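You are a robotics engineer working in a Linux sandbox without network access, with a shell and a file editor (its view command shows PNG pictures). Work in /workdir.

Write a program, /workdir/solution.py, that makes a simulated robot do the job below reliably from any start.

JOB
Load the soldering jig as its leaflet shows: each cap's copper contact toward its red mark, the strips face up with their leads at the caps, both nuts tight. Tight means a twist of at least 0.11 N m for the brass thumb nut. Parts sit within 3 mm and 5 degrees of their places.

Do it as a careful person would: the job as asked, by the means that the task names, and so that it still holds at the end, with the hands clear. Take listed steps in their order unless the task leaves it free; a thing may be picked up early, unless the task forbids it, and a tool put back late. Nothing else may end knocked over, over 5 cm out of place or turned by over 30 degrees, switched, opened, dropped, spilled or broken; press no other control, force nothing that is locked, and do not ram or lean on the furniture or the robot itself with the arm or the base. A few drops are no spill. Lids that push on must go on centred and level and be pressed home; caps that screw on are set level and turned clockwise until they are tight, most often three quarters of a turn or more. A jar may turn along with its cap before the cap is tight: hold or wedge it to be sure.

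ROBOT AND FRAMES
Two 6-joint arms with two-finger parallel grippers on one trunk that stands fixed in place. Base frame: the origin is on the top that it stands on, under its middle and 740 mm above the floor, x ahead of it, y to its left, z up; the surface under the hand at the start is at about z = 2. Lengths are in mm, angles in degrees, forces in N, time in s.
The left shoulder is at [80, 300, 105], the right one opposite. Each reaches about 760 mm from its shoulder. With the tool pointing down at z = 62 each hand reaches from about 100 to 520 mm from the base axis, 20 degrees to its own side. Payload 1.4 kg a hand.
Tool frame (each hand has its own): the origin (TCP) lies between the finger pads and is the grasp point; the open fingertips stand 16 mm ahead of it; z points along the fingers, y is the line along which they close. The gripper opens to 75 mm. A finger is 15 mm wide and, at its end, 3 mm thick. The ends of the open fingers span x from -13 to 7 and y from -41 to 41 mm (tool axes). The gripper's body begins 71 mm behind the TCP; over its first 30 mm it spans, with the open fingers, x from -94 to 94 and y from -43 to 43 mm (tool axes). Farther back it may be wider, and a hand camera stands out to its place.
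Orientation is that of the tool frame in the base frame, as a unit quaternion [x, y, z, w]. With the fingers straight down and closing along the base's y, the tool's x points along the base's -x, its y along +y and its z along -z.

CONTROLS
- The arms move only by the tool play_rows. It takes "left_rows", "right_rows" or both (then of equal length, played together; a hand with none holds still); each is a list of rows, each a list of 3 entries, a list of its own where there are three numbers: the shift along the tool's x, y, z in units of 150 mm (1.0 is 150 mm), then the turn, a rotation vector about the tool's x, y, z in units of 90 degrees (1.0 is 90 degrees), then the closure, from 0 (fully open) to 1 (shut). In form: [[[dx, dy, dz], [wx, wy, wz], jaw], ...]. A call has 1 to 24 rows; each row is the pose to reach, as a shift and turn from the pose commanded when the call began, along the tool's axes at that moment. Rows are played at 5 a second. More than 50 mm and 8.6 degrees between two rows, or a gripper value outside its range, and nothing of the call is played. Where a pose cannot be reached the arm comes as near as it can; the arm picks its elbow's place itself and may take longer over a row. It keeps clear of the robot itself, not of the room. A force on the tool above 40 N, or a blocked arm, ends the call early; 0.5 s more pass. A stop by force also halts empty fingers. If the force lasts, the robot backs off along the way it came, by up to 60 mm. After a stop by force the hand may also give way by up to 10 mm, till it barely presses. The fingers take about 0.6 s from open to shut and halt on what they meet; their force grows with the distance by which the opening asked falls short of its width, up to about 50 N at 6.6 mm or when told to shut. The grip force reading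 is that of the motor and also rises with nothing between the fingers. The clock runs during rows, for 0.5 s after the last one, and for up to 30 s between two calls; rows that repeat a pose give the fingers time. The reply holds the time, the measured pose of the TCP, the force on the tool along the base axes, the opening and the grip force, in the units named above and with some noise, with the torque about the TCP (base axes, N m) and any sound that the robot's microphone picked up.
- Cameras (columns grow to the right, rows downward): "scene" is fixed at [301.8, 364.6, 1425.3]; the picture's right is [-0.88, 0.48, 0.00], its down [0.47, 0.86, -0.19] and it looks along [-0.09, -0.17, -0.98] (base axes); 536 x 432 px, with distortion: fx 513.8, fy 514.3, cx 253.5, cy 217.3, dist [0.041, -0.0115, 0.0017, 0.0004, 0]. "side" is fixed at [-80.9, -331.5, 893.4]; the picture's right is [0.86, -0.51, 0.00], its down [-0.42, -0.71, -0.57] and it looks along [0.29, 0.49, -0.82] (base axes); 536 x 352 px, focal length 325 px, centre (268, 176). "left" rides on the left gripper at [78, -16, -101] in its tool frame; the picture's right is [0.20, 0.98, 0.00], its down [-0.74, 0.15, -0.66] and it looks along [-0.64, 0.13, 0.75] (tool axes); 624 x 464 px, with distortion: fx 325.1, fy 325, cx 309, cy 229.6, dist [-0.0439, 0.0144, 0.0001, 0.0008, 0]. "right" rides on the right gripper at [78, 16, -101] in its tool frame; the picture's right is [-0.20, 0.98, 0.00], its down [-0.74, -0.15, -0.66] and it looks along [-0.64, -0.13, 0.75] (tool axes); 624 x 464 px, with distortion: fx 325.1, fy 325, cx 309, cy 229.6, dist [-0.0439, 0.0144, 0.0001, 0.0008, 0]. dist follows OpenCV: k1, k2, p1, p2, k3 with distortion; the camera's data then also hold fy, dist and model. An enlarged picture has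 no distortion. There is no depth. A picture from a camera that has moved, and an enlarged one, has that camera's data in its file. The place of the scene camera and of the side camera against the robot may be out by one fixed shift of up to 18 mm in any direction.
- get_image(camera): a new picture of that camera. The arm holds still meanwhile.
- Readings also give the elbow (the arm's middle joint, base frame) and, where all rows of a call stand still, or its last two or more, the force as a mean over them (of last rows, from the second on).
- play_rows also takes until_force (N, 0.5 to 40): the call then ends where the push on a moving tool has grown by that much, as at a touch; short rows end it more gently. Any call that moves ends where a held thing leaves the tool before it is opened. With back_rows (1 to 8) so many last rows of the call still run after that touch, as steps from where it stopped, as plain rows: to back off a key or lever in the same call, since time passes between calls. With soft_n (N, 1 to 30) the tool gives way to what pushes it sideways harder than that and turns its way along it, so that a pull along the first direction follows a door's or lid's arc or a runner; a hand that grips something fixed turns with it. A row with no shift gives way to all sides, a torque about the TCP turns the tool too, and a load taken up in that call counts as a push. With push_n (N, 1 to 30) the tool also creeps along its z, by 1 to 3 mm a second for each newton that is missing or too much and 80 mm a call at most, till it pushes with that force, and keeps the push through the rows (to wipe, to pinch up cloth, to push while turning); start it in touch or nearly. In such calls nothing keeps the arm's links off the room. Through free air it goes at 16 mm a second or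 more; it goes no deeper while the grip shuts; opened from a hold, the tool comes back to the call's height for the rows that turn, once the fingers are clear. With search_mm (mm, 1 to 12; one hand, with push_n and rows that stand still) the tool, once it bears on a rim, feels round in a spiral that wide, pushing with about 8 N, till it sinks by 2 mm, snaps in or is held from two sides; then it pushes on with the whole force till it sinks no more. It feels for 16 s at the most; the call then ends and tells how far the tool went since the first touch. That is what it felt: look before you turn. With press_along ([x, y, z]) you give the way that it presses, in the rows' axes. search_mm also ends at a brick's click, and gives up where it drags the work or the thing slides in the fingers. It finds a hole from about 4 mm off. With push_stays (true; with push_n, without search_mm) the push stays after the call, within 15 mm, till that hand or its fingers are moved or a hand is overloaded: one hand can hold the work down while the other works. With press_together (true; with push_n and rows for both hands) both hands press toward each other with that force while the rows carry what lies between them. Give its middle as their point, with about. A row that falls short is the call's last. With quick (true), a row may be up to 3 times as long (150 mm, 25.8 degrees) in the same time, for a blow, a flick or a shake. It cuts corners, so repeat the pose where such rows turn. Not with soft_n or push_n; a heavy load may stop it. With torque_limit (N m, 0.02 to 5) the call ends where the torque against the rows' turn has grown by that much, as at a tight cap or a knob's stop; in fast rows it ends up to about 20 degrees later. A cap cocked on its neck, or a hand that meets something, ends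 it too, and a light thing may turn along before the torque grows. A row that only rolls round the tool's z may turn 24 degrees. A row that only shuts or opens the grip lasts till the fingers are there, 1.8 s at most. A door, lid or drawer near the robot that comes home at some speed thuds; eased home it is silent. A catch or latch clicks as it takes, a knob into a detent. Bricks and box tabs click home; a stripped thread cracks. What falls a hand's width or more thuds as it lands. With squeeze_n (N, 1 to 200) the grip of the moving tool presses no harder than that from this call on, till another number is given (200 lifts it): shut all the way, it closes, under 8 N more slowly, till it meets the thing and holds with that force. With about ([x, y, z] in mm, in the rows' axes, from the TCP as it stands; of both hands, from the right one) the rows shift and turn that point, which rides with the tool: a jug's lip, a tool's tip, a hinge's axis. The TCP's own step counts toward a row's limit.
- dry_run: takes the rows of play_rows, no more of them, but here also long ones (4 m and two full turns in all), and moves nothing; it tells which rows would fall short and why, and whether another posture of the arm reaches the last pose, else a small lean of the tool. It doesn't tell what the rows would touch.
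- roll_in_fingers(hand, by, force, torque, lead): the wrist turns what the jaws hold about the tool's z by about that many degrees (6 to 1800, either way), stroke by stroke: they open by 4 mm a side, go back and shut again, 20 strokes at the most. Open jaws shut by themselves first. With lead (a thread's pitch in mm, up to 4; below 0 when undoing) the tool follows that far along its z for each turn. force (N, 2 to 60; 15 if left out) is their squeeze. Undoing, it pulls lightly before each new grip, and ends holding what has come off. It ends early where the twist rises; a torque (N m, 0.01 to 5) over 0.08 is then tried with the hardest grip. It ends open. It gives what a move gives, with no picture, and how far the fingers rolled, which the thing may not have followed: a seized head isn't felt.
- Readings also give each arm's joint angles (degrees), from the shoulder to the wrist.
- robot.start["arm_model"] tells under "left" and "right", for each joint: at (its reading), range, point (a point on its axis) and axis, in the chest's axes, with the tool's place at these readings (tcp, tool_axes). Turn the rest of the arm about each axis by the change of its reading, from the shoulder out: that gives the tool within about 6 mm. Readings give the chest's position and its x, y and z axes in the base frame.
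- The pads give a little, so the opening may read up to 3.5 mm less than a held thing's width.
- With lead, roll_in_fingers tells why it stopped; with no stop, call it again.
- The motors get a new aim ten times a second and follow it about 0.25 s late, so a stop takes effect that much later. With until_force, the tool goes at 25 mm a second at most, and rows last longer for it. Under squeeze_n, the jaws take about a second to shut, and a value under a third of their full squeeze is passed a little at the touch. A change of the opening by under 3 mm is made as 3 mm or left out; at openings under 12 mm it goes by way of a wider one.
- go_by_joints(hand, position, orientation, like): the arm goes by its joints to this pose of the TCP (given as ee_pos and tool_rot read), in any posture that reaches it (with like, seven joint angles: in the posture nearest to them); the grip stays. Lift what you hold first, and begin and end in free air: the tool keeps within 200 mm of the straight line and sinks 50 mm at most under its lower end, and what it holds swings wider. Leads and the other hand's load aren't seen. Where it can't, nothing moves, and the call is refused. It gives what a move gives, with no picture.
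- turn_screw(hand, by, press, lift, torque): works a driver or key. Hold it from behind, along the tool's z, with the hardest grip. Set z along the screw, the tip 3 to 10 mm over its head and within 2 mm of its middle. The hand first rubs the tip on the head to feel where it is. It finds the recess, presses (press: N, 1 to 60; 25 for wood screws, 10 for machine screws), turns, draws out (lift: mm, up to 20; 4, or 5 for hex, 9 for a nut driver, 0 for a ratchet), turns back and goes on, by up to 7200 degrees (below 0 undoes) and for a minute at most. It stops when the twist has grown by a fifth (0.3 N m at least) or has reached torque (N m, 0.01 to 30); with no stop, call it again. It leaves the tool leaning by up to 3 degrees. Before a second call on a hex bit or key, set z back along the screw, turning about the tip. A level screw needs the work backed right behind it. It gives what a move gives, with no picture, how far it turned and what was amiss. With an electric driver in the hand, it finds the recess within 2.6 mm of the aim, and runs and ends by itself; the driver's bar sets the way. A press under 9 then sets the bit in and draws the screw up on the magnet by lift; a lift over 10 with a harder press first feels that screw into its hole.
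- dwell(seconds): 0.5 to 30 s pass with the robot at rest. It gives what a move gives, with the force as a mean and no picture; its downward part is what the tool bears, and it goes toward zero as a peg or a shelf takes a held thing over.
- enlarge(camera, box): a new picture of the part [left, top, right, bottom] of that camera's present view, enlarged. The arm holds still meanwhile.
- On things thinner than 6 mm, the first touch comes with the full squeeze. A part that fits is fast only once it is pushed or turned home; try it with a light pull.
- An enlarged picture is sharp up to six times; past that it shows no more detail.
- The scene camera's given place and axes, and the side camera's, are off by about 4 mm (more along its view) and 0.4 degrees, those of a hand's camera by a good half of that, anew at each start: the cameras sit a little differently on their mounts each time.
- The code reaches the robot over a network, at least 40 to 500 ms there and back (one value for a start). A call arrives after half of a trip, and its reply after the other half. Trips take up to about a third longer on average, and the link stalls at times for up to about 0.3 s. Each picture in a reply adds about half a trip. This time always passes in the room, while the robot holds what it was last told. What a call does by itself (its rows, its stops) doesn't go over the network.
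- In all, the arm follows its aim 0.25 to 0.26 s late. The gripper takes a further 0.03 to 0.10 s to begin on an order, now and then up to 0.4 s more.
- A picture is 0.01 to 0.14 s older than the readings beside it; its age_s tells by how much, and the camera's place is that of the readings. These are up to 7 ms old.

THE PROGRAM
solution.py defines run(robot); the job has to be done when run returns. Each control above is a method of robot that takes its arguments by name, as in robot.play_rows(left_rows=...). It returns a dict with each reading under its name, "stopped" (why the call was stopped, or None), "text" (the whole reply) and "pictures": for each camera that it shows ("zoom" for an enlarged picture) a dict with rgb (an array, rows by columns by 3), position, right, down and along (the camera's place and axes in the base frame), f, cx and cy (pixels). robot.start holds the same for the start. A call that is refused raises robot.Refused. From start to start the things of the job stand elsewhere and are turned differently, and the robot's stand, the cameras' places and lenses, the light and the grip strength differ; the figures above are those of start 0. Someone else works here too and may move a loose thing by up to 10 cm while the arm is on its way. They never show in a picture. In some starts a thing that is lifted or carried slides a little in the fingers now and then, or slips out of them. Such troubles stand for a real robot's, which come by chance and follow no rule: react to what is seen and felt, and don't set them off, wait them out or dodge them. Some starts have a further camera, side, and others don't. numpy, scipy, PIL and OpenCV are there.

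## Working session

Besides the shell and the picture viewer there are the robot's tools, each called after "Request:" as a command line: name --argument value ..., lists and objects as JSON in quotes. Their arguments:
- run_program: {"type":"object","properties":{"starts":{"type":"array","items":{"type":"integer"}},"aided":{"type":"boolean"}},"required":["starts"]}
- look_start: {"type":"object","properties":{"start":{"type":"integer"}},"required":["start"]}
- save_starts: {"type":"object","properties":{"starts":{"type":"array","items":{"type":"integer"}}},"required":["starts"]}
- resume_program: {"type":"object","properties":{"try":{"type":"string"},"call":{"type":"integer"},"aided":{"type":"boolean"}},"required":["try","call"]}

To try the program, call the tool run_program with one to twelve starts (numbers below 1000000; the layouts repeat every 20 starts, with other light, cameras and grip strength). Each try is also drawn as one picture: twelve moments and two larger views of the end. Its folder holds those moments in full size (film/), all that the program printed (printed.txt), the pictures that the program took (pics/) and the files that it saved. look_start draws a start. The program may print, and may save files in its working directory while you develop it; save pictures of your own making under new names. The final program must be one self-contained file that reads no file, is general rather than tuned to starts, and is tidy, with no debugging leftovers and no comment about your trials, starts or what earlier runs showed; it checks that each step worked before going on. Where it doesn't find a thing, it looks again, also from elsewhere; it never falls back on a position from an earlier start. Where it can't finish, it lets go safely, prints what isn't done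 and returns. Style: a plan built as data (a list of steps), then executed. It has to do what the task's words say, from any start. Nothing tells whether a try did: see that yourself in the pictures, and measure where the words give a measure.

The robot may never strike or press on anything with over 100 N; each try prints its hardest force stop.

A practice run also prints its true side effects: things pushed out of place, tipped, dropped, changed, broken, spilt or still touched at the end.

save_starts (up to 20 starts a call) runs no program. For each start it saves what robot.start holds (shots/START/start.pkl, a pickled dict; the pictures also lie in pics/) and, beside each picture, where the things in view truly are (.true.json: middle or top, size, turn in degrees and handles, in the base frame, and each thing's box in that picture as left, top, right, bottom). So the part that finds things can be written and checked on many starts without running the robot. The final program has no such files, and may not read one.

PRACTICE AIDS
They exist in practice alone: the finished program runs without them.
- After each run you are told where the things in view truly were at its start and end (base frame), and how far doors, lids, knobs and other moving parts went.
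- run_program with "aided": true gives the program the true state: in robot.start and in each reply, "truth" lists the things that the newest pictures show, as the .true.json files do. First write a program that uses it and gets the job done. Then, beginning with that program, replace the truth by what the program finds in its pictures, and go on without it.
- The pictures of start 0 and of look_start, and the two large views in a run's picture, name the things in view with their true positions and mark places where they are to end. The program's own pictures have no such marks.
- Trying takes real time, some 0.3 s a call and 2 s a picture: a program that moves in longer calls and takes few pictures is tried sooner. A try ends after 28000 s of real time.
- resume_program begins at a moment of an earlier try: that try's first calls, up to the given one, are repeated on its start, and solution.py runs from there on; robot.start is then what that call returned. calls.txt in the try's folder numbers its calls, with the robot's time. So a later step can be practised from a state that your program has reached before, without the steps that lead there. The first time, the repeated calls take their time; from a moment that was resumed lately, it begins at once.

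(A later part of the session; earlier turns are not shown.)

```bash
cd /workdir && cat src/5_parts.py src/6_plan.py
```

```text
# ------------------------------------------------------------------------------- parts

@dataclass(eq=False)
class Grip:
    hand: np.ndarray        # in the part's frame
    width: float
    opening: float
    cost: float
    seats: bool = True      # whether the part can be seated when held like this


def grips(tip, yaws, width, opening, pitches=(0, -15, 15, 30, -30), cost=0, upright=False):
    return [Grip(hand_pose(np.add(tip, (0, 0, 4 * abs(math.sin(math.radians(pitch))))), yaw, pitch),
                 width, opening, cost + abs(pitch) / 10 + max(pitch - 10, 0) / 8, not (upright and pitch))
            for yaw in yaws for pitch in pitches]


@dataclass(eq=False)
class Kind:
    name: str
    solids: list
    colour: str             # what it mostly shows from above, and how clearly at the least
    clear: float
    turns: range            # the yaws that differ in outline
    alike: tuple            # the yaws that make no difference at all
    seats: list             # in the jig's frame, in the order of loading
    entry: float            # how far above its seat it begins to engage
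    grips: list
    squeeze: float
    spots: list             # where it may be put down for a new grip
    play: tuple             # how far from its seat it may be seen, along x and y
    tip: float = 0          # how far it is tipped to enter a recess; 0 if it goes onto pins

    @property
    def height(self):
        return max(s.z[1] for s in self.solids if s.sharp)

    @property
    def reach(self):
        return footprint(self.solids).max() / 2

    def corners(self, margin=0):
        x, y = footprint(self.solids) / 2 + margin
        return np.array(list(itertools.product(span(x), span(y), (0, self.height))))


BOARD_SPOTS = [(112, y, BOARD_TOP) for y in (-130, -78, -26, 26, 78, 130)]
MAT_SPOTS = [(x, y, MAT_TOP) for x in (20, 100, 180) for y in (-195, 195)]

CAPS = Kind(
    "cap", CAP, "blue", .15, range(0, 360, 10), (0,), [flat(0, y, BOARD_TOP) for y in LANES[::-1]], 2.4,
    grips((0, 0, 6.2), (90, -90), 12.6, 24) + grips((0, 0, 6.2), (0, 180), 26, 37, cost=.5), 30,
    [flat(*spot, yaw) for spot in BOARD_SPOTS[2:] for yaw in range(0, 360, 45)], (1, 1), 8)
PLATES = Kind(
    "keeper plate", PLATE, "steel", .38, range(0, 360, 4), (0,), [flat(z=17.5)], PIN_TOP - 17.5,
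    grips((-29.2, 0, 6), (0, 180), 59.2, 73, (0, -15, 15)), 45,
    [flat(105, 215, MAT_TOP, yaw) for yaw in (90, -90)], (1.8, 1.8))
STRIPS = Kind(
    "strip", STRIP, "white", .55, range(0, 180, 3), (0,), [flat(105, y, RAIL_TOP) for y in LANES], 2,
    [grip for x, cost in ((-18, 0), (8, 1), (-32, 1))
     for grip in grips((x, 0, -3.5), (0, 180), 10.4, 21, (0, -15, 15, 30), cost)], 22,
    [flat(105, y, 27.7) for y in (-78, -26)], (1.7, .9), 14)
BARS = Kind(
    "pressure bar", BAR, "yellow", .15, range(0, 180, 2), (0, 180), [flat(STUD_X, 0, 26.6)], STUD_TOP - 26.6,
    [grip for z, opening, cost in ((4, 24, 0), (6, 19, 1.5), (8, 17.5, 3))
     for grip in grips((0, 0, z), (90,), 14, opening, (0, -15, 15, 30), cost)], 45,
    [flat(105, -195, MAT_TOP, 90), flat(-70, -60, MAT_TOP), flat(112, 0, 27.3)], (1.4, 1.4))
NUTS = Kind(
    "nut", NUT, "brass", .4, range(1), tuple(range(0, 360, 20)),
    [flat(STUD_X, y, THREAD_TOP) for y in (STUD_Y, -STUD_Y)], STUD_TOP - THREAD_TOP,
    grips((0, 0, 3), (0,), 25.4, 38, upright=True), 25,
    [flat(*spot) for spot in BOARD_SPOTS + MAT_SPOTS], (1.5, 1.5))
KINDS = (CAPS, PLATES, STRIPS, BARS, NUTS)


@dataclass(eq=False)
class Part:
    kind: Kind
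    pose: np.ndarray
    seat: int = None        # which seat it is in, if any


def marked_side(pictures, kind, T):
    """Positive if the copper contact or the leads are on the side that T says, else negative."""
    if kind is CAPS:
        points = np.array([(x, y, 4.25) for x in (-13.5, -10.5) for y in (-4.5, -1.5, 1.5, 4.5)])
    else:
        points = np.array([(x, y, 2) for x in np.arange(-73, -62, .7) for y in np.arange(-3.5, 3.6, .7)])
    vote = 0
    for picture in pictures:
        for sign in (1, -1):
            world = apply(T, points * (sign, sign, 1))
            seen = picture.shows(world)
            if kind is CAPS:
                seen &= first_hits([(CAP[2:3], T)], picture.eye, world - picture.eye)[1] > 1
            if seen.mean() > .45:
                log = picture.sample(picture.log, picture.project(world[seen])[None])[0] - picture.cast
                if kind is CAPS:
                    vote += sign * (np.mean(log[:, 0] > log[:, 2] - .1) - .4)
                else:
                    vote += sign * (min(np.ptp(np.percentile(log[:, 1], (5, 80))), .4) - .2)
    return vote


def measure(pictures, part, spread, others, search=0, turns=(0,), pivot=None):
    """Fit a part, turning it end for end where its marks say so."""
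    kind = part.kind
    solids = HELD_NUT if kind is NUTS and pivot is not None else kind.solids
    fit = locate(pictures, solids, part.pose, spread, others, search, turns, pivot)
    if kind in (CAPS, STRIPS) and pivot is None and marked_side(pictures, kind, fit.pose) < -.1:
        fit = locate(pictures, kind.solids, fit.pose @ flat(yaw=180), spread, others)
    return fit


class Bench:
    """What is known of the work place. The jig, as first seen, fixes the world frame."""
    AREA = ((-130, 480), (-520, 520))       # where parts may lie, in the jig's frame

    def __init__(self, robot):
        self.robot, self.parts = robot, []
        self.jig = self.rack = self.leaflet = self.overview = None
        self.camera_error = np.eye(4)

    def bodies(self, without=None):
        rack = [] if self.rack is None else [(RACK, self.rack)]
        return [(JIG, self.jig), *rack, *((p.kind.solids, p.pose) for p in self.parts if p is not without)]

    def room(self, without=None):
        return Room([*self.bodies(without), (LEAFLET, self.leaflet), (NEIGHBOURS, self.jig), (ROBOT, np.eye(4))])

    def loose(self, kind):
        return [p for p in self.parts if p.kind is kind and p.seat is None]

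    def seated(self, kind):
        return [p for p in self.parts if p.kind is kind and p.seat is not None]

    def support(self, kind, T, without=None, margin=-2):
        """Height of the highest thing under a part's outline."""
        x, y = footprint(kind.solids) / 2 + margin
        grid = np.array([(a, b, 0) for a in np.linspace(-x, x, int(x / 2) + 2)
                         for b in np.linspace(-y, y, int(y / 2) + 2)])
        if kind.solids[0].radius:
            grid = grid[norm(grid, axis=1) <= x]
        eye = np.array([*T[:2, 3], 1e5])
        reach = first_hits(self.bodies(without), eye, apply(flat(*T[:2, 3], 0, yaw_of(T)), grid) - eye)[1]
        return max(MAT_TOP, (1 - reach.min()) * 1e5)

    def scene(self, points=None):
        """A picture from the scene camera, enlarged around the points if there are any."""
        if points is None:
            picture = self.overview = Picture(self.robot.get_image(camera="scene")["pictures"]["scene"])
        else:
            box = self.overview.box_around(points)
            picture = Picture(self.robot.enlarge(camera="scene", box=box)["pictures"]["zoom"])
        picture.pose = self.camera_error @ picture.pose
        return picture

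    def find_jig(self):
        spread = (20, 20, 20, .4, .4, 4)
        view = TopView([self.scene()], np.eye(4), ((50, 750), (-500, 700)), BOARD_TOP, 4)
        for _, guess in view.find(JIG, ("wood", "rail"), range(-45, 46, 3), 2):
            fit = locate([self.overview], JIG, guess, spread, search=10)
            close = self.scene(apply(fit.pose, [(x, y, 0) for x in (-50, 210) for y in span(170)]))
            fit = locate([close], JIG, fit.pose, spread)
            if fit.good():
                self.jig = flat(*fit.pose[:2, 3], 0, yaw_of(fit.pose))
                self.camera_error = self.jig @ inv(fit.pose)
                self.overview.pose = self.camera_error @ self.overview.pose
                note("jig", fit.pose[:3, 3], turn_of(fit.pose), fit.share)  #DBG
                return
        raise Trouble("the jig was not found")

    def find_leaflet(self):
        """The stand whose white front has the clearest lower and side borders."""
        def face(up, y):
            return up * LEAFLET_RIDGE / LEAFLET_HEIGHT, y, MAT_TOP + up

        half, picture = LEAFLET_WIDTH / 2, self.overview
        borders = [(face(up, s * (half - 5)), face(up, s * (half + 6))) for up in range(20, 220, 14) for s in (1, -1)]
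        borders += [(face(6, y), (-6, y, MAT_TOP)) for y in range(-195, 200, 26)]
        places = np.array(list(itertools.product(range(200, 400, 3), range(-200, 200, 4), [0])))
        paper, best = colour_evidence(picture.log - picture.cast, "paper"), -np.inf
        for yaw in range(-10, 11, 2):
            points = apply(self.jig, places[:, None] + apply(flat(yaw=yaw), np.reshape(borders, (-1, 3))))
            seen = picture.sample(paper, picture.project(points))
            score = (seen[:, ::2] - seen[:, 1::2]).mean(1)
            if score.max() > best:
                best, self.leaflet = score.max(), self.jig @ flat(*places[score.argmax()], yaw)
        note("leaflet", (inv(self.jig) @ self.leaflet)[:2, 3], yaw_of(self.leaflet), float(best))  #DBG

    def survey(self, kinds):
        """Find the loose parts of these kinds afresh with the scene camera."""
        (x0, x1), (y0, y1) = self.AREA
        xs, ys = np.linspace(x0, x1, 3), np.linspace(y0, y1, 5)
        tiles = [self.scene(apply(self.jig, [(x, y, 10) for x in xs[i:i + 2] for y in ys[j:j + 2]]))
                 for i in range(2) for j in range(4)]
        self.parts = [p for p in self.parts if p.seat is not None or p.kind not in kinds]
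        for kind in kinds:
            self.spot(kind, tiles, lambda points: [self.scene(points)])
        if self.rack is None and self.loose(STRIPS):
            middle = np.median([p.pose[:2, 3] for p in self.loose(STRIPS)], 0)
            self.rack = flat(*middle, 0, np.median([yaw_of(p.pose) for p in self.loose(STRIPS)]))

    def inspect(self, kind):
        """Look at the seats from above; a part that is not in its seat counts as loose again."""
        for part in self.seated(kind):
            seat = self.jig @ kind.seats[part.seat]
            picture = self.scene(apply(seat, kind.corners(60)))
            jig = locate([picture], JIG, self.jig, (.5, .5, .01, .01, .01, .1), self.bodies()[1:])
            picture.pose = self.jig @ inv(jig.pose) @ picture.pose
            fit = measure([picture], part, (4, 4, .3, .3, .3, 4), self.bodies(part), 5)
            off = inv(part.pose) @ fit.pose
            note("  inspected", kind.name, part.seat, (inv(self.jig) @ jig.pose)[:2, 3], off[:3, 3], yaw_of(off), fit.share)  #DBG
            if not fit.good(.45):
                self.parts.remove(part)
            elif (abs(off[:2, 3]) > kind.play).any() or abs(yaw_of(off)) > 3.5 and kind is not NUTS:
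                part.pose, part.seat = levelled(fit.pose), None

    def missing(self, kind):
        return len(kind.seats) - sum(p.kind is kind for p in self.parts)

    def spot(self, kind, pictures, closer):
        """Add the parts of a kind that show in the pictures and are not yet known."""
        level = RACK_TOP if kind is STRIPS else MAT_TOP
        top = next(s.z[1] for s in kind.solids if s.colour == kind.colour)
        view = TopView(pictures, self.jig, self.AREA, level + top, 3 if kind.reach > 100 else 2)
        turns = (0,) if kind is CAPS else kind.turns
        for score, T in view.find(kind.solids, (kind.colour,), turns, len(kind.seats) + 3):
            known = any(p.kind is kind and norm((p.pose - T)[:2, 3]) < 9 for p in self.parts)
            if known or score < kind.clear or not self.missing(kind):
                continue
            on_rack = kind is STRIPS and self.rack is None
            part = Part(kind, raised(T, RACK_TOP if on_rack else self.support(kind, T)))
            fit = measure(closer(apply(part.pose, kind.corners(15))), part, (8, 8, 1.5, .3, .3, 10),
                          self.bodies(), 9, kind.turns if kind is CAPS else (0,))
            note("  spotted", kind.name, float(score), fit.share, (inv(self.jig) @ fit.pose)[:3, 3], yaw_of(fit.pose))  #DBG
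            if fit.good(.55):
                part.pose = levelled(fit.pose)
                self.parts.append(part)


# ---------------------------------------------------------------------------- planning

DETOUR_COST = 6     # of putting a part down for a new grip


class Room:
    """Solids to keep clear of."""

    def __init__(self, bodies):
        self.table = np.array([(*apply(T, (*s.centre, 0))[:2], math.radians(yaw_of(T)), *s.half, s.radius,
                                *np.add(s.z, T[2, 3])) for solids, T in bodies for s in solids])

    def gap(self, cloud):
        """The least distance from balls (x, y, z, radius) to any solid or to the table."""
        x, y, yaw, half_x, half_y, radius, low, high = self.table[self.table[:, 7] > cloud[:, 2].min() - 30].T
        dx, dy, z = cloud[:, :1] - x, cloud[:, 1:2] - y, cloud[:, 2:3]
        along = abs(dx * np.cos(yaw) + dy * np.sin(yaw)) - half_x
        across = abs(dy * np.cos(yaw) - dx * np.sin(yaw)) - half_y
        side = np.hypot(along.clip(0), across.clip(0)) + np.maximum(along, across).clip(max=0) - radius
        level = np.maximum(low - z, z - high)
        distance = np.hypot(side.clip(0), level.clip(0)) + np.maximum(side, level).clip(max=0)
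        return (np.minimum(distance.min(1), cloud[:, 2] - MAT_TOP) - cloud[:, 3]).min()


def skin(sections, spacing, radius):
    """Balls over the sides of a body that is given by the corners of its cross-sections."""
    balls = []
    for near, far in zip(sections, sections[1:]):
        step = spacing(near[0, 2])
        for corners in np.linspace(near, far, int(abs(far[0, 2] - near[0, 2]) / step) + 2):
            for i, j in ((0, 1), (1, 3), (3, 2), (2, 0)):
                count = int(norm(corners[i] - corners[j]) / step) + 1
                balls += [(*p, radius(p[2])) for p in np.linspace(corners[i], corners[j], count, False)]
    return balls


@functools.cache
def hand_cloud(opening):
    """The hand as balls; the farther from the fingertips, the more room they ask for."""
    camera = [(78, y, -117, 32) for y in (-16, 16)] + [(40, 0, -140, 25)]
    return np.array(camera + [
        ball for sections in (*gripper_corners(opening), section_corners(WRIST))
        for ball in skin(sections, lambda z: 6 + min(-z, 80) / 4, lambda z: np.interp(-z, (15, 85), (0, 7)))])


@functools.cache
def part_cloud(kind):
    corners = kind.corners(10 if kind is STRIPS else 0).reshape(4, 2, 3).transpose(1, 0, 2)
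    return np.array(skin(corners, lambda z: 14, lambda z: 0))


def arm_cloud(arm, joints, opening, load=None):
    """The hand, the forearm and a load (kind, pose in the hand) as balls in the world."""
    def placed(T, cloud):
        return np.c_[apply(T, cloud[:, :3]), cloud[:, 3]]

    hand, frames = arm.calibration.hand(joints), link_frames(arm.side, joints)
    elbow, wrist, roll = (frames[i][:3, 3] for i in (2, 3, 4))
    links = np.vstack([np.linspace(elbow, wrist, 6)[2:], [roll]])
    clouds = [placed(hand, hand_cloud(opening)), np.c_[links, np.full(len(links), 55)]]
    if load:
        clouds.append(placed(hand @ load[1], part_cloud(load[0])))
    return np.vstack(clouds)


def strain(arm, hand, opening, room):
    """A cost that grows as the hand nears the arm's limits or other things, there and above."""
    joints = [arm.calibration.joints(raised(hand, height)) for height in (0, 28)]
    margin = min(map(joint_margin, joints))
    if margin < 2:
        return np.inf
    gap = min(room.gap(arm_cloud(arm, q, opening)) for q in joints)
    return np.inf if gap < .2 else max(0, 12 - margin) / 4 + max(0, 3 - gap)


@dataclass
class Move:
    """One carry of a part: by which arm and grip, from which of its alike poses, to where."""
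    cost: float
    part: Part
    arm: Arm
    grip: Grip
    turn: float
    goal: np.ndarray
    final: bool
    hold: np.ndarray = None     # the part's pose in the hand, while it is held

    def hand_at(self, T):
        return T @ inv(self.hold)


def best_move(bench, arms, part, seat, barred=(), may_rest=True):
    """The cheapest carry to the seat, or the first of two by way of a resting spot."""
    kind, room = part.kind, bench.room(without=part)
    ways = [(arm, grip) for arm in arms for grip in kind.grips if (part, arm, grip) not in barred]

    def costs(T):
        return np.array([[strain(arm, T @ flat(yaw=turn) @ grip.hand, grip.opening, room)
                          for turn in kind.alike] for arm, grip in ways])

    def carry(start, end, goal, final):
        total = start.min(1) + end.min(1) + [
            grip.cost if grip.seats or not final else np.inf for _, grip in ways]
        i = total.argmin()
        return Move(total[i], part, *ways[i], kind.alike[start[i].argmin()],
                    goal @ flat(yaw=kind.alike[end[i].argmin()]), final)

    goal = bench.jig @ kind.seats[seat]
    here, there = costs(part.pose), costs(goal)
    best = carry(here, there, goal, True)
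    if best.cost > DETOUR_COST and may_rest:
        for spot in (bench.jig @ T for T in kind.spots):
            if bench.support(kind, spot, part, 4) < spot[2, 3] + .5 and norm((spot - part.pose)[:2, 3]) > 10:
                between = costs(spot)
                move = carry(here, between, spot, False)
                move.cost += carry(between, there, goal, True).cost + DETOUR_COST
                best = min(best, move, key=lambda m: m.cost)
    return best


def route_to(arm, goal, room, opening, load=None, heights=(45, 65, 85, 110, 140)):
    """Joint readings that lead up, across and down to a pose, as low as is clear."""
    def lifted(T, height):
        return raised(T, max(0, height - T[2, 3]))

    def drawn_in(T, radius):
        outward = T[:2, 3] - shoulder(arm.side)[:2]
        return flat(*unit(outward) * min(0, radius - norm(outward))) @ T

    def within_limits(T):
        return np.clip(arm.calibration.joints(T), JOINT_LOW + 2, JOINT_HIGH - 2)

    best, start = (-np.inf, None), arm.hand
    for radius, height in itertools.product((None, 330, 240), heights):
        over = [lifted(start, height), lifted(goal, height)]
        if radius:
            over[1:1] = [drawn_in(T, radius) for T in over]
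        route, gap = [within_limits(T) for T in over], np.inf
        for q in (q for a, b in zip(route, route[1:]) for q in np.linspace(a, b, int(abs(b - a).max() / 4) + 2)):
            gap = min(gap, room.gap(arm_cloud(arm, q, opening, load)))
            if gap <= best[0]:
                break
        if gap > best[0]:
            best = gap, route
        if gap > 14:
            break
    note("    route", float(best[0]), radius, height, level=2)  #DBG
    if best[0] < 2:
        raise Trouble(f"the {arm.side} arm has no clear way")
    return [*best[1], within_limits(goal)]
```

```bash
cd /workdir && cat src/7_skills.py src/8_run.py
```

```text
# ------------------------------------------------------------------------------ skills

HAND_SPREAD = (3, 3, 3, .6, .6, .6)         # of a calibrated hand about its expected pose
LYING_SPREAD = (10, 10, 1.5, .5, .5, 10)    # of a part that lies on something
HELD_SPREAD = (4, .4, 2, 1, 4, 1)           # of a part in the fingers, in the hand's axes
UP = np.array([0., 0, 1])
SWAY = (1, 2, 2, 0, -2, -2, -1, 0)          # newtons to either side
NUDGES = ((0, 0), (0, 0), (.9, 0), (-.9, 0), (0, .9), (0, -.9))     # for each try at a seat
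NUT_TWIST = .2                              # N m; 0.11 counts as tight


class Worker:
    """The two arms at the bench. One works at a time while the other is parked."""

    def __init__(self, robot):
        self.robot, self.bench = robot, Bench(robot)
        self.arms = [Arm(robot, side) for side in SIDES]
        self.parked = set()

    # ---- getting about

    def park_pose(self, arm, azimuth):
        return hand_pose(apply(flat(*shoulder(arm.side)[:2], 0, azimuth), (200, 0, 130)), azimuth)

    def park(self, arm):
        if arm in self.parked:
            return
        arm.calibration.local = np.eye(4)
        arm.restore_aim()
        azimuth = float(np.clip(arm.joints[0], -45, 45))
        drawn_in, home = (self.park_pose(arm, a) for a in (azimuth, 105 * SIDES[arm.side]))
        route = [arm.calibration.joints(drawn_in)]
        if self.bench.leaflet is not None:
            route = route_to(arm, drawn_in, self.bench.room(), round(arm.width))
        arm.follow(route + [arm.calibration.joints(home)], rest=0)
        self.parked.add(arm)

    def park_all(self):
        for arm in self.arms:
            self.park(arm)

    def travel(self, arm, hand, move=None, **options):
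        for other in self.arms:
            if other is not arm:
                self.park(other)
        self.parked.discard(arm)
        arm.calibration.local = np.eye(4)
        arm.restore_aim()
        load = move and (move.part.kind, move.hold)
        arm.follow(route_to(arm, hand, self.bench.room(move and move.part), round(arm.width), load, **options))

    # ---- calibrating

    def sight_jig(self, arm, picture, doubt=1):
        """Correct the hand's pose, and with it the picture's, by where the jig shows."""
        hand, jig = arm.hand, self.bench.jig
        fit = locate([picture], JIG, jig, np.multiply(HAND_SPREAD, doubt), self.bench.bodies()[1:],
                     search=5 * doubt if doubt > 1 else 0, turns=range(-doubt + 1, doubt, 2), pivot=hand,
                     reaches=(10, 6, 4, 2))
        if not fit.good(.55 if doubt > 1 else .45, 150):
            note("    jig not seen", fit.share, fit.matched)  #DBG
            return False
        arm.calibration.learn(arm.joints, jig @ inv(fit.pose) @ hand)
        note("    jig seen", arm.hand[:3, 3] - hand[:3, 3], turn_of(arm.hand @ inv(hand)), fit.share, fit.matched, level=1 + (doubt == 1))  #DBG
        picture.pose = arm.hand @ arm.mount
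        return True

    def jig_views(self, arm):
        """Safe hand poses from which the camera sees much of the jig."""
        jig, room, views = self.bench.jig, self.bench.room(), []
        marks = apply(jig, [(x, y, 20) for x in (-20, 45, 175) for y in range(-130, 131, 26)])
        picture = arm.look()
        for x, y, yaw, pitch in itertools.product((-60, 20, 100), range(-260, 261, 65), range(-150, 181, 30), (-15, 15)):
            hand = jig @ hand_pose((x, y, 115), yaw, pitch)
            joints, picture.pose = arm.calibration.joints(hand), hand @ arm.mount
            if (joint_margin(joints) > 5 and picture.shows(marks).mean() > .45
                    and room.gap(arm_cloud(arm, joints, FULL_OPENING)) > 30):
                views.append((joints, hand))
        return views

    def calibrate(self, arm):
        views, used = self.jig_views(arm), []
        weights = np.array([2, 1, 1, 1, 1, .6])
        while views and len(used) < 9 and len(arm.calibration.sightings) < 5:
            middle = np.mean([q for q, _ in views], 0)
            joints, hand = views.pop(int(np.argmax([
                min((norm((q - u) * weights) for u in used), default=-norm((q - middle) * weights))
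                for q, _ in views])))
            used.append(joints)
            self.travel(arm, hand, heights=(115, 140))
            self.sight_jig(arm, arm.look(), doubt=(9, 5, 3, 3, 3)[len(arm.calibration.sightings)])
        if len(arm.calibration.sightings) < 3:
            raise Trouble(f"the {arm.side} camera could not make out the jig")

    # ---- taking

    def views(self, arm, picture, part):
        """The pictures that measure a part best; the bar's ends show only from above."""
        if part.kind is BARS:
            above = self.bench.scene(apply(part.pose, BARS.corners(10)))
            above.cover(arm_cloud(arm, arm.joints, round(arm.width)))
            return [picture, above]
        if part.kind is PLATES:
            return [picture]
        middle = part.pose[:3, 3] if part.kind is not STRIPS else apply(arm.hand, (15, 0, 0))
        close = arm.look_closer(picture, middle + [(x, y, 0) for x in span(42) for y in span(42)])
        return [picture, close] if part.kind is STRIPS else [close]

    def look_at(self, arm, part, search):
        """Measure a lying part with the hand's camera."""
        picture = arm.look()
        pictures = [picture] if search > 8 else self.views(arm, picture, part)
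        fit = measure(pictures, part, LYING_SPREAD, self.bench.bodies(part), search, (-6, 0, 6) if search > 8 else (0,))
        note("    looked", part.kind.name, fit.pose[:3, 3] - part.pose[:3, 3], turn_of(inv(part.pose) @ fit.pose), fit.share, fit.matched)  #DBG
        if not fit.good():
            raise Trouble(f"the {part.kind.name} is not where it was")
        return fit.pose

    def fetch(self, move):
        """Take a part and lift it."""
        arm, grip, part, kind = move.arm, move.grip, move.part, move.part.kind
        clear = kind.height - grip.hand[2, 3]
        part.pose = part.pose @ flat(yaw=move.turn)
        arm.set_opening(FULL_OPENING)
        self.travel(arm, raised(part.pose @ grip.hand, clear + 25))
        for search, height in ((20, clear + 5), (4, 0)):
            seen = self.look_at(arm, part, search)
            part.pose = flat(*seen[:3, 3], yaw_of(part.pose if kind is NUTS else seen))
            if height:
                arm.line(raised(part.pose @ grip.hand, height))
        grasp = part.pose @ grip.hand
        arm.set_opening(grip.opening)
        arm.settle(raised(grasp, clear + 3.5), 1.5)
        arm.line(grasp, step=4)
        note("    at grasp", (inv(grasp) @ arm.hand)[:3, 3], turn_of(inv(grasp) @ arm.hand), arm.force)  #DBG
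        if arm.hand[2, 3] > grasp[2, 3] + 3:
            raise Trouble(f"the fingers met something beside the {kind.name}")
        arm.set_opening(0, kind.squeeze)
        note("    gripped", arm.width, arm.reply[f"{arm.side}_finger_force"], (inv(grasp) @ arm.hand)[:3, 3], turn_of(inv(grasp) @ arm.hand))  #DBG
        if abs(arm.width - grip.width + 1) > 3:
            raise Trouble(f"the fingers missed the {kind.name}")
        move.hold = inv(arm.hand) @ part.pose
        move.hold[1, 3] = inv(grip.hand)[1, 3]
        arm.line(raised(arm.hand, 15), step=5)

    # ---- placing

    def look_held(self, move):
        """Measure the hand against the jig, and the part in the hand."""
        arm, part = move.arm, move.part
        picture = arm.look()
        part.pose = arm.hand @ move.hold
        self.sight_jig(arm, picture)
        hand = arm.hand
        part.pose = hand @ move.hold
        fit = measure(self.views(arm, picture, part), part, HELD_SPREAD, self.bench.bodies(part), 4, pivot=hand)
        note("    held", (inv(hand) @ fit.pose @ inv(move.hold))[:3, 3], turn_of(inv(hand) @ fit.pose @ inv(move.hold)), fit.share, fit.matched)  #DBG
        if not fit.good(.35):
            raise Trouble(f"the {part.kind.name} is not in the fingers as it was taken")
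        part.pose, move.hold = fit.pose, inv(hand) @ fit.pose

    def line_up(self, move, place):
        """Bring the held part to a pose in free air, by sight."""
        move.arm.line(move.hand_at(raised(place, 1.5)))
        self.look_held(move)
        move.arm.settle(move.hand_at(place), 1.2, move.part.kind.reach / 2)

    def feel_rim(self, move, place):
        """Touch the part down at a known height, which settles how far it is from the camera."""
        arm = move.arm
        self.line_up(move, raised(place, 3))
        hand = arm.touch_down(8)
        if hand is None:
            raise Trouble("the jig was not felt where it was seen")
        seen = hand @ move.hold
        ray = (seen - hand @ arm.mount)[:3, 3]
        felt = pose(ray * (place - seen)[2, 3] / ray[2]) @ seen
        note("    rim", (seen - place)[:3, 3], turn_of(inv(place) @ seen), arm.force)  #DBG
        move.hold = inv(hand) @ (levelled(felt) if move.part.kind is STRIPS else felt)

    def enter_recess(self, move, goal):
        """Set the part in tipped, slide its low edge to the wall and lay it level."""
        arm, kind, room = move.arm, move.part.kind, self.bench.room(move.part)
        across = unit(move.hand_at(goal)[:3, 1] * (1, 1, 0))

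        def tipped(lead, angle, back=0, above=0):
            rise = footprint(kind.solids)[1] / 2 * math.sin(math.radians(angle)) + .3
            return pose(goal[:3, 3] - back * lead + (0, 0, rise + above),
                        angle * np.cross(UP, lead)) @ flat(yaw=yaw_of(goal))

        lead, angle = min(
            itertools.product((across, -across), (kind.tip, kind.tip * .6)),
            key=lambda way: min(99, strain(arm, move.hand_at(tipped(*way)), round(arm.width), room)) - way[1] / 2)
        along = np.cross(UP, lead)
        self.feel_rim(move, pose(kind.entry * UP - 3.5 * lead) @ goal)
        arm.settle(move.hand_at(tipped(lead, angle, 1.8, 4)), 1.2, kind.reach / 2)
        steps = [(tipped(lead, angle, 1.8, above), 0 * UP) for above in (2.7, 1.3, 0)]
        if kind is STRIPS:
            steps += [(tipped(lead, angle, 1.8), push * along - 2 * UP) for push in SWAY]
        steps += [(tipped(lead, angle), push * lead - 1.5 * UP) for push in (0, 1, 2, 3, 3)]
        steps += [(tipped(lead, angle * t), 3 * lead - 2 * UP) for t in np.linspace(1, 0, 7)]
        steps += [(goal, push * way - 2.5 * UP) for way in (along, lead) for push in SWAY]
        arm.press([(move.hand_at(T), force) for T, force in steps + [(goal, -4 * UP)]], rest=3)
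        off = inv(goal) @ arm.unloaded_hand @ move.hold
        note("    entered", lead, angle, off[:3, 3], turn_of(off), arm.force, dev_truth(kind, goal))  #DBG
        return off[2, 3] < kind.entry / 2

    def enter_pins(self, move, goal):
        """Lower the part over its pins or studs, swaying it if it lands on top of them."""
        arm, kind = move.arm, move.part.kind
        self.line_up(move, raised(goal, kind.entry + 3))
        hand = arm.touch_down(10, 1.5)
        if hand is not None:
            note("    blocked", (inv(goal) @ hand @ move.hold)[:3, 3], arm.force, dev_truth(kind, goal))  #DBG
            arm.press([(hand, push * way - 2.5 * UP) for way in np.eye(3)[:2] for push in SWAY])
            if arm.touch_down(5, 1.5) is not None:
                return False
        self.look_held(move)
        off = inv(goal) @ move.part.pose
        note("    engaged", off[:3, 3], turn_of(off), arm.force, dev_truth(kind, goal))  #DBG
        if off[2, 3] > kind.entry - 3.5 or tilt_of(off) > 1.3 + 40 / kind.reach:
            return False
        arm.line(raised(arm.hand, min(0, 3 - off[2, 3])), step=3)
        hand = arm.touch_down(7)
        note("    landed", None if hand is None else (inv(goal) @ hand @ move.hold)[:3, 3], arm.force, dev_truth(kind, goal))  #DBG
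        return hand is None or (hand @ move.hold - goal)[2, 3] < 3

    def seat(self, move):
        arm, kind = move.arm, move.part.kind
        self.travel(arm, move.hand_at(raised(move.goal, kind.entry + 14)), move)
        for nudge in NUDGES:
            if (self.enter_recess if kind.tip else self.enter_pins)(move, flat(*nudge) @ move.goal):
                return self.let_go(move, move.goal)
            arm.line(raised(arm.hand, move.goal[2, 3] + kind.entry + 6 - (arm.hand @ move.hold)[2, 3]), step=3)
        raise Trouble(f"the {kind.name} did not go into its place")

    def set_down(self, move, place):
        self.travel(move.arm, move.hand_at(raised(place, 14)), move)
        move.arm.settle(move.hand_at(raised(place, 5)), 2)
        move.arm.touch_down(12, 1.5)
        self.let_go(move, place)

    def let_go(self, move, place):
        arm = move.arm
        move.part.pose, move.hold = place, None
        arm.set_opening(move.grip.opening)
        arm.line(raised(arm.hand, move.part.kind.height - move.grip.hand[2, 3] + 12), step=6)

    def back_out(self, move, origin):
        """After a mishap: put back what is still held, and lift the hand clear."""
        arm = move.arm
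        try:
            if move.hold is not None and arm.width > move.grip.width - 4:
                arm.line(raised(arm.hand, 15), step=5)
                return self.set_down(move, origin)
        except Trouble:
            arm.touch_down(60, 3)
        arm.set_opening(max(move.grip.opening, min(arm.width + 8, FULL_OPENING)))
        arm.line(raised(arm.hand, 30), step=6)

    # ---- screwing

    def nut_pose(self, nut, yaw):
        return flat(*nut.pose[:3, 3], yaw) @ NUTS.grips[0].hand

    def reach_nut(self, nut):
        """Put the open fingers of the better placed arm around a nut on its stud."""
        room, opening = self.bench.room(nut), NUTS.grips[0].opening
        costs = np.array([[min(9, strain(arm, self.nut_pose(nut, yaw), opening, room)) for yaw in NUTS.alike]
                          for arm in self.arms])
        best, turn = np.unravel_index((costs + costs.mean(1, keepdims=True)).argmin(), costs.shape)
        arm, yaw = self.arms[best], NUTS.alike[turn]
        arm.set_opening(opening)
        self.travel(arm, raised(self.nut_pose(nut, yaw), 22))
        self.sight_jig(arm, arm.look())
        arm.settle(raised(self.nut_pose(nut, yaw), 14), 1.5)
        arm.line(self.nut_pose(nut, yaw), step=4)
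        return arm, yaw

    def roll_nut(self, arm, yaw, nut, angle):
        """Turn the nut on; whether its twist has risen."""
        reply = self.robot.roll_in_fingers(hand=arm.side, by=angle, force=20, torque=NUT_TWIST, lead=THREAD_LEAD)
        arm.read(reply)
        arm.forget_aim()
        arm.jaw = 1 - NUTS.grips[0].opening / FULL_OPENING
        sunk = min(THREAD_LEAD * reply["fingers rolled"] / 360, nut.pose[2, 3] - BAR_TOP)
        nut.pose = raised(nut.pose, -sunk)
        note("    rolled", extras(reply), (arm.hand - self.nut_pose(nut, yaw))[:3, 3], nut.pose[2, 3], dev_truth(NUTS, nut.pose))  #DBG
        arm.restore_aim()
        arm.settle(self.nut_pose(nut, yaw), 2)
        return "twist" in (reply["stopped"] or "")

    def nut_holds(self, arm, yaw, nut):
        """Try the nut with the hardest grip; whether it withstands the twist."""
        arm.set_opening(0)
        idle = arm.torque[2]
        try:
            arm.follow([arm.calibration.joints(self.nut_pose(nut, yaw - a)) for a in np.arange(1, 18, .8)],
                       torque_limit=NUT_TWIST)
            holds = False
        except Stopped:
            holds = arm.width > 20 and "torque" in (arm.reply["stopped"] or "")
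        note("    tried", holds, arm.reply["stopped"], arm.width, arm.torque[2] - idle, yaw_of(inv(arm.hand) @ self.nut_pose(nut, yaw)), dev_truth(NUTS, nut.pose))  #DBG
        arm.set_opening(NUTS.grips[0].opening)
        return holds


# ------------------------------------------------------------------------------- steps

def get_ready(worker):
    """Find the jig and the parts, and calibrate both arms."""
    bench = worker.bench
    for arm in worker.arms:
        worker.park(arm)
        arm.find_fingertips()
    bench.find_jig()
    bench.find_leaflet()
    bench.survey(KINDS)
    for arm in worker.arms[::-1]:
        worker.calibrate(arm)


def choose_move(worker, kind, seat, barred):
    for may_rest in (False, True):
        move = min((best_move(worker.bench, worker.arms, part, seat, barred, may_rest)
                    for part in worker.bench.loose(kind)), key=lambda move: move.cost)
        if move.cost <= DETOUR_COST:
            break
    if move.cost == np.inf:
        raise Trouble(f"no {kind.name} can be brought to its place")
    return move


def load(worker, kind):
    """Fill every seat of a kind and see that it is filled."""
    bench, barred, failed = worker.bench, set(), set()
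    for _ in range(8 + 3 * len(kind.seats)):
        free = sorted(set(range(len(kind.seats))) - {part.seat for part in bench.seated(kind)})
        if not free:
            worker.park_all()
            bench.inspect(kind)
            if len(bench.seated(kind)) == len(kind.seats):
                return
            continue
        if not bench.loose(kind):
            worker.park_all()
            bench.survey([kind])
            if not bench.loose(kind):
                raise Trouble(f"a {kind.name} was not found")
        move = choose_move(worker, kind, free[0], barred)
        note("move", kind.name, free[0], move.arm.side, move.cost, move.part.pose[:3, 3], move.grip.width, move.grip.hand[2, 0], move.final)  #DBG
        origin = move.part.pose
        try:
            worker.fetch(move)
            if move.final:
                worker.seat(move)
                move.part.seat = free[0]
            else:
                worker.set_down(move, move.goal)
        except Trouble as trouble:
            print(f"{kind.name}: {trouble}; trying again")
            note("TROUBLE", kind.name, trouble, level=0)  #DBG
            worker.back_out(move, origin)
            worker.park_all()
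            bench.survey([kind])
        checkpoint(worker, kind.name)  #DBG
    raise Trouble("too many tries failed")


def screw(worker, seat, turns=None):
    """Run a nut down by so many turns, or else until it is tight."""
    nut = next(part for part in worker.bench.seated(NUTS) if part.seat == seat)
    arm, yaw = worker.reach_nut(nut)
    if turns:
        for _ in range(3):
            if worker.roll_nut(arm, yaw, nut, 120 * turns):
                break
    else:
        risen = nut.pose[2, 3] < BAR_TOP + .1
        for _ in range(10):
            if risen and worker.nut_holds(arm, yaw, nut):
                break
            risen = worker.roll_nut(arm, yaw, nut, 540)
        else:
            raise Trouble("the nut does not get tight")
        nut.pose[2, 3] = BAR_TOP
    arm.line(raised(arm.hand, 22), step=6)


PLAN = [
    ("find the parts and calibrate", get_ready),
    ("set the caps in their pockets", load, CAPS),
    ("lay the keeper plate on its pins", load, PLATES),
    ("lay the strips in their slots", load, STRIPS),
    ("lay the pressure bar on its studs", load, BARS),
    ("put the nuts on the studs", load, NUTS),
    ("run the left nut down nearly to the bar", screw, 0, 4.8),
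    ("tighten the right nut", screw, 1),
    ("tighten the left nut", screw, 0),
    ("check the right nut", screw, 1),
    ("draw the hands back", Worker.park_all),
]


def run(robot):
    worker = Worker(robot)
    for done, (name, step, *arguments) in enumerate(PLAN):
        try:
            step(worker, *arguments)
        except (Trouble, robot.Refused) as trouble:
            print(f"Stopped: {trouble}. Not done:", "; ".join(entry[0] for entry in PLAN[done:]))
            return
        print("Done:", name)
```

```bash
cd /workdir && cat dev/hooks.py dev/st.py dev/full.py dev/sub.py dev/plantest.py dev/fake.py build.py; ls runs; df -h . | tail -1
```

```text
np.set_printoptions(precision=2, suppress=True, linewidth=170)
import pickle, time, os
DEV = dict(level=1, n=0, fits=True, robot=None, t0=time.time(), out='.')
def note(*a, level=1):
    if level <= DEV['level']:
        r = DEV['robot']
        a = [('[%d %4.0f]' % (r.n, time.time() - DEV['t0']) if r else ''), *[round(float(x), 2) if isinstance(x, float) else x for x in a]]
        if r:
            with open('notes.txt', 'a') as f: print(*a, file=f)
        if not r or level == 0: print(*a, flush=True)
def overlay(picture, edges_of, fit, s=1.5):
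    gain = min(2., 110 / picture.rgb.mean())
    im = cv2.resize(np.clip(picture.rgb * gain, 0, 255).astype(np.uint8), None, fx=s, fy=s, interpolation=cv2.INTER_CUBIC)
    e = edges_of(picture, fit.pose)
    if len(e.uv):
        o, f = match_edges(picture, e, 2)
        for uv, ok in zip(e.uv, f & (abs(o) < 1.2)):
            cv2.circle(im, tuple(((uv + .5) * s - .5).round().astype(int)), 1, (0, 255, 0) if ok else (255, 0, 255), -1)
    return im
def name_of(solids): return next((k for k, v in globals().items() if v is solids and k.isupper()), 'X')
def dev_fit(pictures, edges_of, fit, solids, args):
    DEV['last'] = (pictures, edges_of, fit)
    if DEV['fits']:
        DEV['n'] += 1
        ps = [dict({k: v for k, v in p.__dict__.items() if k not in ('rgb', 'log', 'hidden')}, rgb=cv2.imencode('.jpg', p.rgb, [1, 97])[1], hidden=cv2.imencode('.png', p.hidden)[1]) for p in pictures]
        args = dict(args, others=[(name_of(o), T) for o, T in args['others']])
        pickle.dump((ps, args, fit.pose, fit.share), open('fit_%03d_%03d_%s.pkl' % (DEV['robot'].n, DEV['n'], name_of(solids)), 'wb'))
class Rec:
    """Counts calls and keeps the replies."""
    def __init__(s, robot, keep=True):
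        s.r, s.start, s.Refused, s.n, s.keep = robot, robot.start, robot.Refused, 0, keep
        s.log = [('start', {}, robot.start)]; DEV['robot'] = s
    def __getattr__(s, name):
        def f(**k):
            r = getattr(s.r, name)(**k); s.n += 1
            s.log.append((name, k, r if s.keep else {a: b for a, b in r.items() if a != 'pictures'}))
            return r
        return f
    def save(s): pickle.dump(s.log, open('log.pkl', 'wb')); pickle.dump(TRACE, open('trace.pkl', 'wb'))
import io, base64, zlib, traceback
def _named():
    d = {}
    for i, k in enumerate(KINDS):
        d['kind', i] = k
        for j, g in enumerate(k.grips): d['grip', i, j] = g
    for c in (Worker, Bench, Arm, Calibration, Part, Picture, Move): d['class', c.__name__] = c
    return d
def dump_state(w):
    ids = {id(v): k for k, v in _named().items()}; ids[id(w.robot)] = ('robot',)
    class P(pickle.Pickler):
        def persistent_id(s, o): return ids.get(id(o))
    keep = [a.reply for a in w.arms]; ov = w.bench.overview
    for a in w.arms: a.reply = {k: v for k, v in a.reply.items() if k != 'pictures'}
    w.bench.overview = None
    small = None if ov is None else {k: v for k, v in ov.__dict__.items() if k not in ('rgb', 'log', 'hidden')}
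    f = io.BytesIO(); P(f).dump((w, small)); w.bench.overview = ov
    for a, r in zip(w.arms, keep): a.reply = r
    return f.getvalue()
def load_state(data, robot):
    named = _named(); named['robot',] = robot
    class U(pickle.Unpickler):
        def persistent_load(s, k): return named[k]
    w, small = U(io.BytesIO(data)).load()
    for a in w.arms:
        if not hasattr(a, 'target'): a.target = a.joints; a.bias = np.zeros(6)
        a.idle = 0.
    if small: w.bench.overview = Picture.__new__(Picture); w.bench.overview.__dict__.update(small)
    return w
def checkpoint(w, tag=''):
    n = w.robot.n
    open('state_%03d.pkl' % n, 'wb').write(dump_state(w)); note('== checkpoint', n, tag)
STATE = None
def resumed(R):
    if STATE is None: return None
    R.n = STATE[0]
    return load_state(zlib.decompress(base64.b64decode(STATE[1])), R)
def truth(word, near=None):
    """Things of the newest reply that has a truth."""
    for l in DEV['robot'].log[::-1]:
        if 'truth' in l[2]:
            t = l[2]['truth']; t = t['things'] if isinstance(t, dict) else t
            t = [x for x in t if word in x['name']]
            if near is not None: t = sorted(t, key=lambda x: norm(np.array(x['centre'][:2]) - near[:2]))[:1]
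            return [(x['centre'], x['yaw'], x['tilt'], x['foot_top_z']) for x in t]

TRACE = []
def dev_trace(a, options):
    TRACE.append(dict(n=DEV['robot'].n, side=a.side, aim=joints_for(a.side, a.aim), q=a.joints, bias=a.bias.copy(), trail=a.trail.copy(), opt=options,
                      F=np.array(a.reply[a.side + '_contact_force']), M=np.array(a.reply[a.side + '_wrist_torque'])))
def extras(r): return {k: v for k, v in r.items() if v is not None and not k.startswith(('left_', 'right_', 'chest')) and k not in ('text', 'pictures', 'truth', 'time')}

def dev_truth(kind, T):
    if 'aided' not in DEV: return ''
    return truth(kind.name.split()[-1], T[:3, 3] - DEV['aided'])
exec(open('dev/load.py').read())
def state(run,n=None):
    d=glob.glob(f'/workdir/runs/{run}*')[0]
    class R: pass
    r=R(); r.start=pickle.load(open(d+'/log.pkl','rb'))[0][2]
    f=sorted(glob.glob(d+'/state_*.pkl'))[-1] if n is None else d+'/state_%03d.pkl'%n
    return load_state(open(f,'rb').read(),r)
def logof(run): return pickle.load(open(glob.glob(f'/workdir/runs/{run}*')[0]+'/log.pkl','rb'))
class F:
    """A saved fit."""
    def __init__(s,f):
        ps,s.args,s.pose,s.share=pickle.load(open(f,'rb')); s.f=f; s.name=f[:-4].split('_')[-1]; s.solids=globals()[s.name]; s.pics=[]; s.n=int(f.split('/')[-1].split('_')[1])
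        s.args['others']=[(globals()[n],T) for n,T in s.args['others']]
        for d in ps:
            p=Picture.__new__(Picture); p.__dict__.update(d); p.rgb=cv2.imdecode(d['rgb'],1); p.hidden=cv2.imdecode(d['hidden'],0)
            p.log=np.log(cv2.GaussianBlur(p.rgb.astype(np.float32),(0,0),.6)+12); s.pics.append(p)
    def refit(s,solids=None,pics=None,**k): return locate(pics or s.pics,solids or s.solids,**dict(s.args,**k))
    def show(s,T=None,solids=None,sc=1.5): return [overlay(p,lambda p,T:visible_edges(p,solids or s.solids,T,s.args['others']),Fit(s.pose if T is None else T),sc) for p in s.pics]
def fits(run,kind='',lo=0,hi=1e9): return [F(f) for f in sorted(glob.glob(f'/workdir/runs/{run}*/fit_*{kind}.pkl'),key=lambda f:int(f.split('/')[-1].split('_')[2])) if lo<=int(f.split('/')[-1].split('_')[1])<=hi]
def run(robot):
    R = Rec(robot, False); DEV['level'] = 2
    try:
        w = resumed(R) or Worker(R)
        for i, (name, step, *arguments) in enumerate(PLAN):
            if i < getattr(w, 'step', int(w.bench.jig is not None)): continue
            w.step = i; note('#', name)
            if 'truth' in robot.start and i: DEV['aided'] = w.bench.jig[:3, 3] - (50 * round((w.bench.jig[0, 3] - 205.5) / 50) + 205.5, 10 * round(w.bench.jig[1, 3] / 10), 0)
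            step(w, *arguments)
            w.step = i + 1; checkpoint(w, name)
        note('ALL DONE', level=0)
    except Exception: note(traceback.format_exc(), level=0)
    finally: R.save()
def sub(f,*pairs):
    s=open('/workdir/src/'+f).read()
    for a,b in zip(pairs[::2],pairs[1::2]):
        assert a in s,a
        s=s.replace(a,b)
    open('/workdir/src/'+f,'w').write(s)
exec(open('dev/load.py').read())
class R: pass
def bench_of(s):
    r=R(); r.start=pickle.load(open(f'shots/{s}/start.pkl','rb')); w=Worker(r); b=w.bench
    th={}
    for f in glob.glob(f'shots/{s}/pics/*.true.json'):
        for t in json.load(open(f))['things']: th[(t['name'],tuple(t['centre']))]=t
    th=list(th.values()); st=[t['centre'] for t in th if 'strip' in t['name']]
    b.jig=flat(st[0][0]-53.5,max(c[1] for c in st)+254); b.rack=b.jig@flat(68,-316); b.leaflet=b.jig@flat(280,0)
    for t in th:
        n,c,y=t['name'],t['centre'],t['yaw']
        if 'switch cap' in n: b.parts.append(Part(CAPS,flat(*c[:2],2,y+180)))
        if 'strip' in n: b.parts.append(Part(STRIPS,flat(c[0]+14.5,c[1],24,0)))
        if 'plate' in n: b.parts.append(Part(PLATES,flat(*c[:2],2,y+90)@flat(7,0)))
        if 'bar' in n: b.parts.append(Part(BARS,flat(*c[:2],2,y+90)))
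        if 'nut' in n: b.parts.append(Part(NUTS,flat(*c[:2],2,0)))
        if 'jig leaflet' in n: b.leaflet=flat(*c[:2],0,y+90)@flat(-96.5)
    return w
if __name__=='__main__':
  for s in map(int,sys.argv[1:]):
    w=bench_of(s); b=w.bench; o=[]; t0=time.time()
    for k in KINDS:
        for i in range(len(k.seats)):
            for leg in range(3):
                L=b.loose(k)
                if not L: break
                ms=[(best_move(b,w.arms,p,i,may_rest=False),p) for p in L]; m,p=min(ms,key=lambda x:x[0].cost)
                if m.cost>DETOUR_COST: m,p=min(((best_move(b,w.arms,p,i),p) for p in L),key=lambda x:x[0].cost)
                pitch=90-np.degrees(np.arccos(m.grip.hand[2,0])); g=''
                if np.isfinite(m.cost):
                    a=m.arm; a.joints=a.calibration.joints(raised(p.pose@flat(yaw=m.turn)@m.grip.hand,15))
                    try: route_to(a,raised(m.goal@m.grip.hand,k.entry+16),b.room(p),round(m.grip.width),(k,inv(m.grip.hand)))
                    except Trouble: g='NOWAY'
                o.append('%s%s%.0f/p%d%s%s'%(k.name.split()[-1][0],m.arm.side[0].upper(),m.cost,round(-pitch),'' if m.final else '>',g)); p.pose=m.goal
                if m.final: p.seat=i; break
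    print(s,b.jig[:2,3],[len(w.jig_views(a)) for a in w.arms],*o,'%.0fs'%(time.time()-t0),flush=True)
class Fake:
    """Serves scene pictures from a recorded run; zooms are resampled from the recorded tiles."""
    def __init__(s,log):
        s.start=log[0][2]; s.base=[l[2] for l in log if l[0]=='get_image' and l[1]['camera']=='scene'][0]
        s.tiles=[l[2]['pictures']['zoom'] for l in log if l[0]=='enlarge' and l[1]['camera']=='scene']
    def get_image(s,camera): return s.base
    def enlarge(s,camera,box):
        b=s.base['pictures']['scene']; H,W=b['rgb'].shape[:2]; k=W/(box[2]-box[0])
        z=dict(b,f=b['f']*k,cx=(b['cx']-box[0])*k,cy=(b['cy']-box[1])*k); z.pop('dist',0); z.pop('fy',0)
        u,v=np.meshgrid(np.arange(W),np.arange(H)); X=np.array(b['position'])+1000*(((u-z['cx'])/z['f'])[...,None]*b['right']+((v-z['cy'])/z['f'])[...,None]*b['down']+np.array(b['along']))
        im=np.zeros((H,W,3),np.uint8)
        for t in [b]+s.tiles:
            p=Picture(t); m=p.shows(X)
            if m.any(): im[m]=p.sample(p.rgb,p.project(X))[m]
        z['rgb']=im; return dict(pictures=dict(zoom=z))
"""build.py [experiment.py] [state_NNN.pkl] -> dev build;  build.py final -> tidy build"""
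import glob,sys,re,base64,zlib
src=''.join(open(f).read() for f in sorted(glob.glob('/workdir/src/[0-9]_*.py')))
if sys.argv[1:]==['final']:
    src=''.join(l for l in src.splitlines(True) if not l.rstrip().endswith('#DBG')).rstrip()+'\n'
else:
    src+='\n'+open('/workdir/dev/hooks.py').read()+'\n'+''.join(open(f).read() for f in sys.argv[1:] if f.endswith('.py'))
    for f in sys.argv[1:]:
        if f.endswith('.pkl'):
            src+='\nSTATE = (%d, %r)\n'%(int(re.findall(r'\d+',f)[-1]),base64.b64encode(zlib.compress(open(f,'rb').read())))
compile(src,'solution.py','exec'); open('/workdir/solution.py','w').write(src); print(len(src.splitlines()),'lines')
002_start11
003_start9
004_start11
005_start11
006_start11
007_start11
008_start1
008_start11
008_start5
009_start0
009_start1
009_start2
009_start3
009_start4
009_start5
009_start6
009_start7
009_start8
009_start9
010_start0
011_start0
012_start0
013_start0
014_start0
015_start0
016_start0
017_start0
018_start0
019_start0
020_start0
021_start0
022_start0
022_start20
023_start0
024_start0
025_start0
026_start0
026_start1
026_start3
026_start4
/dev/vda        252G  3.3G   78G   5% /
```

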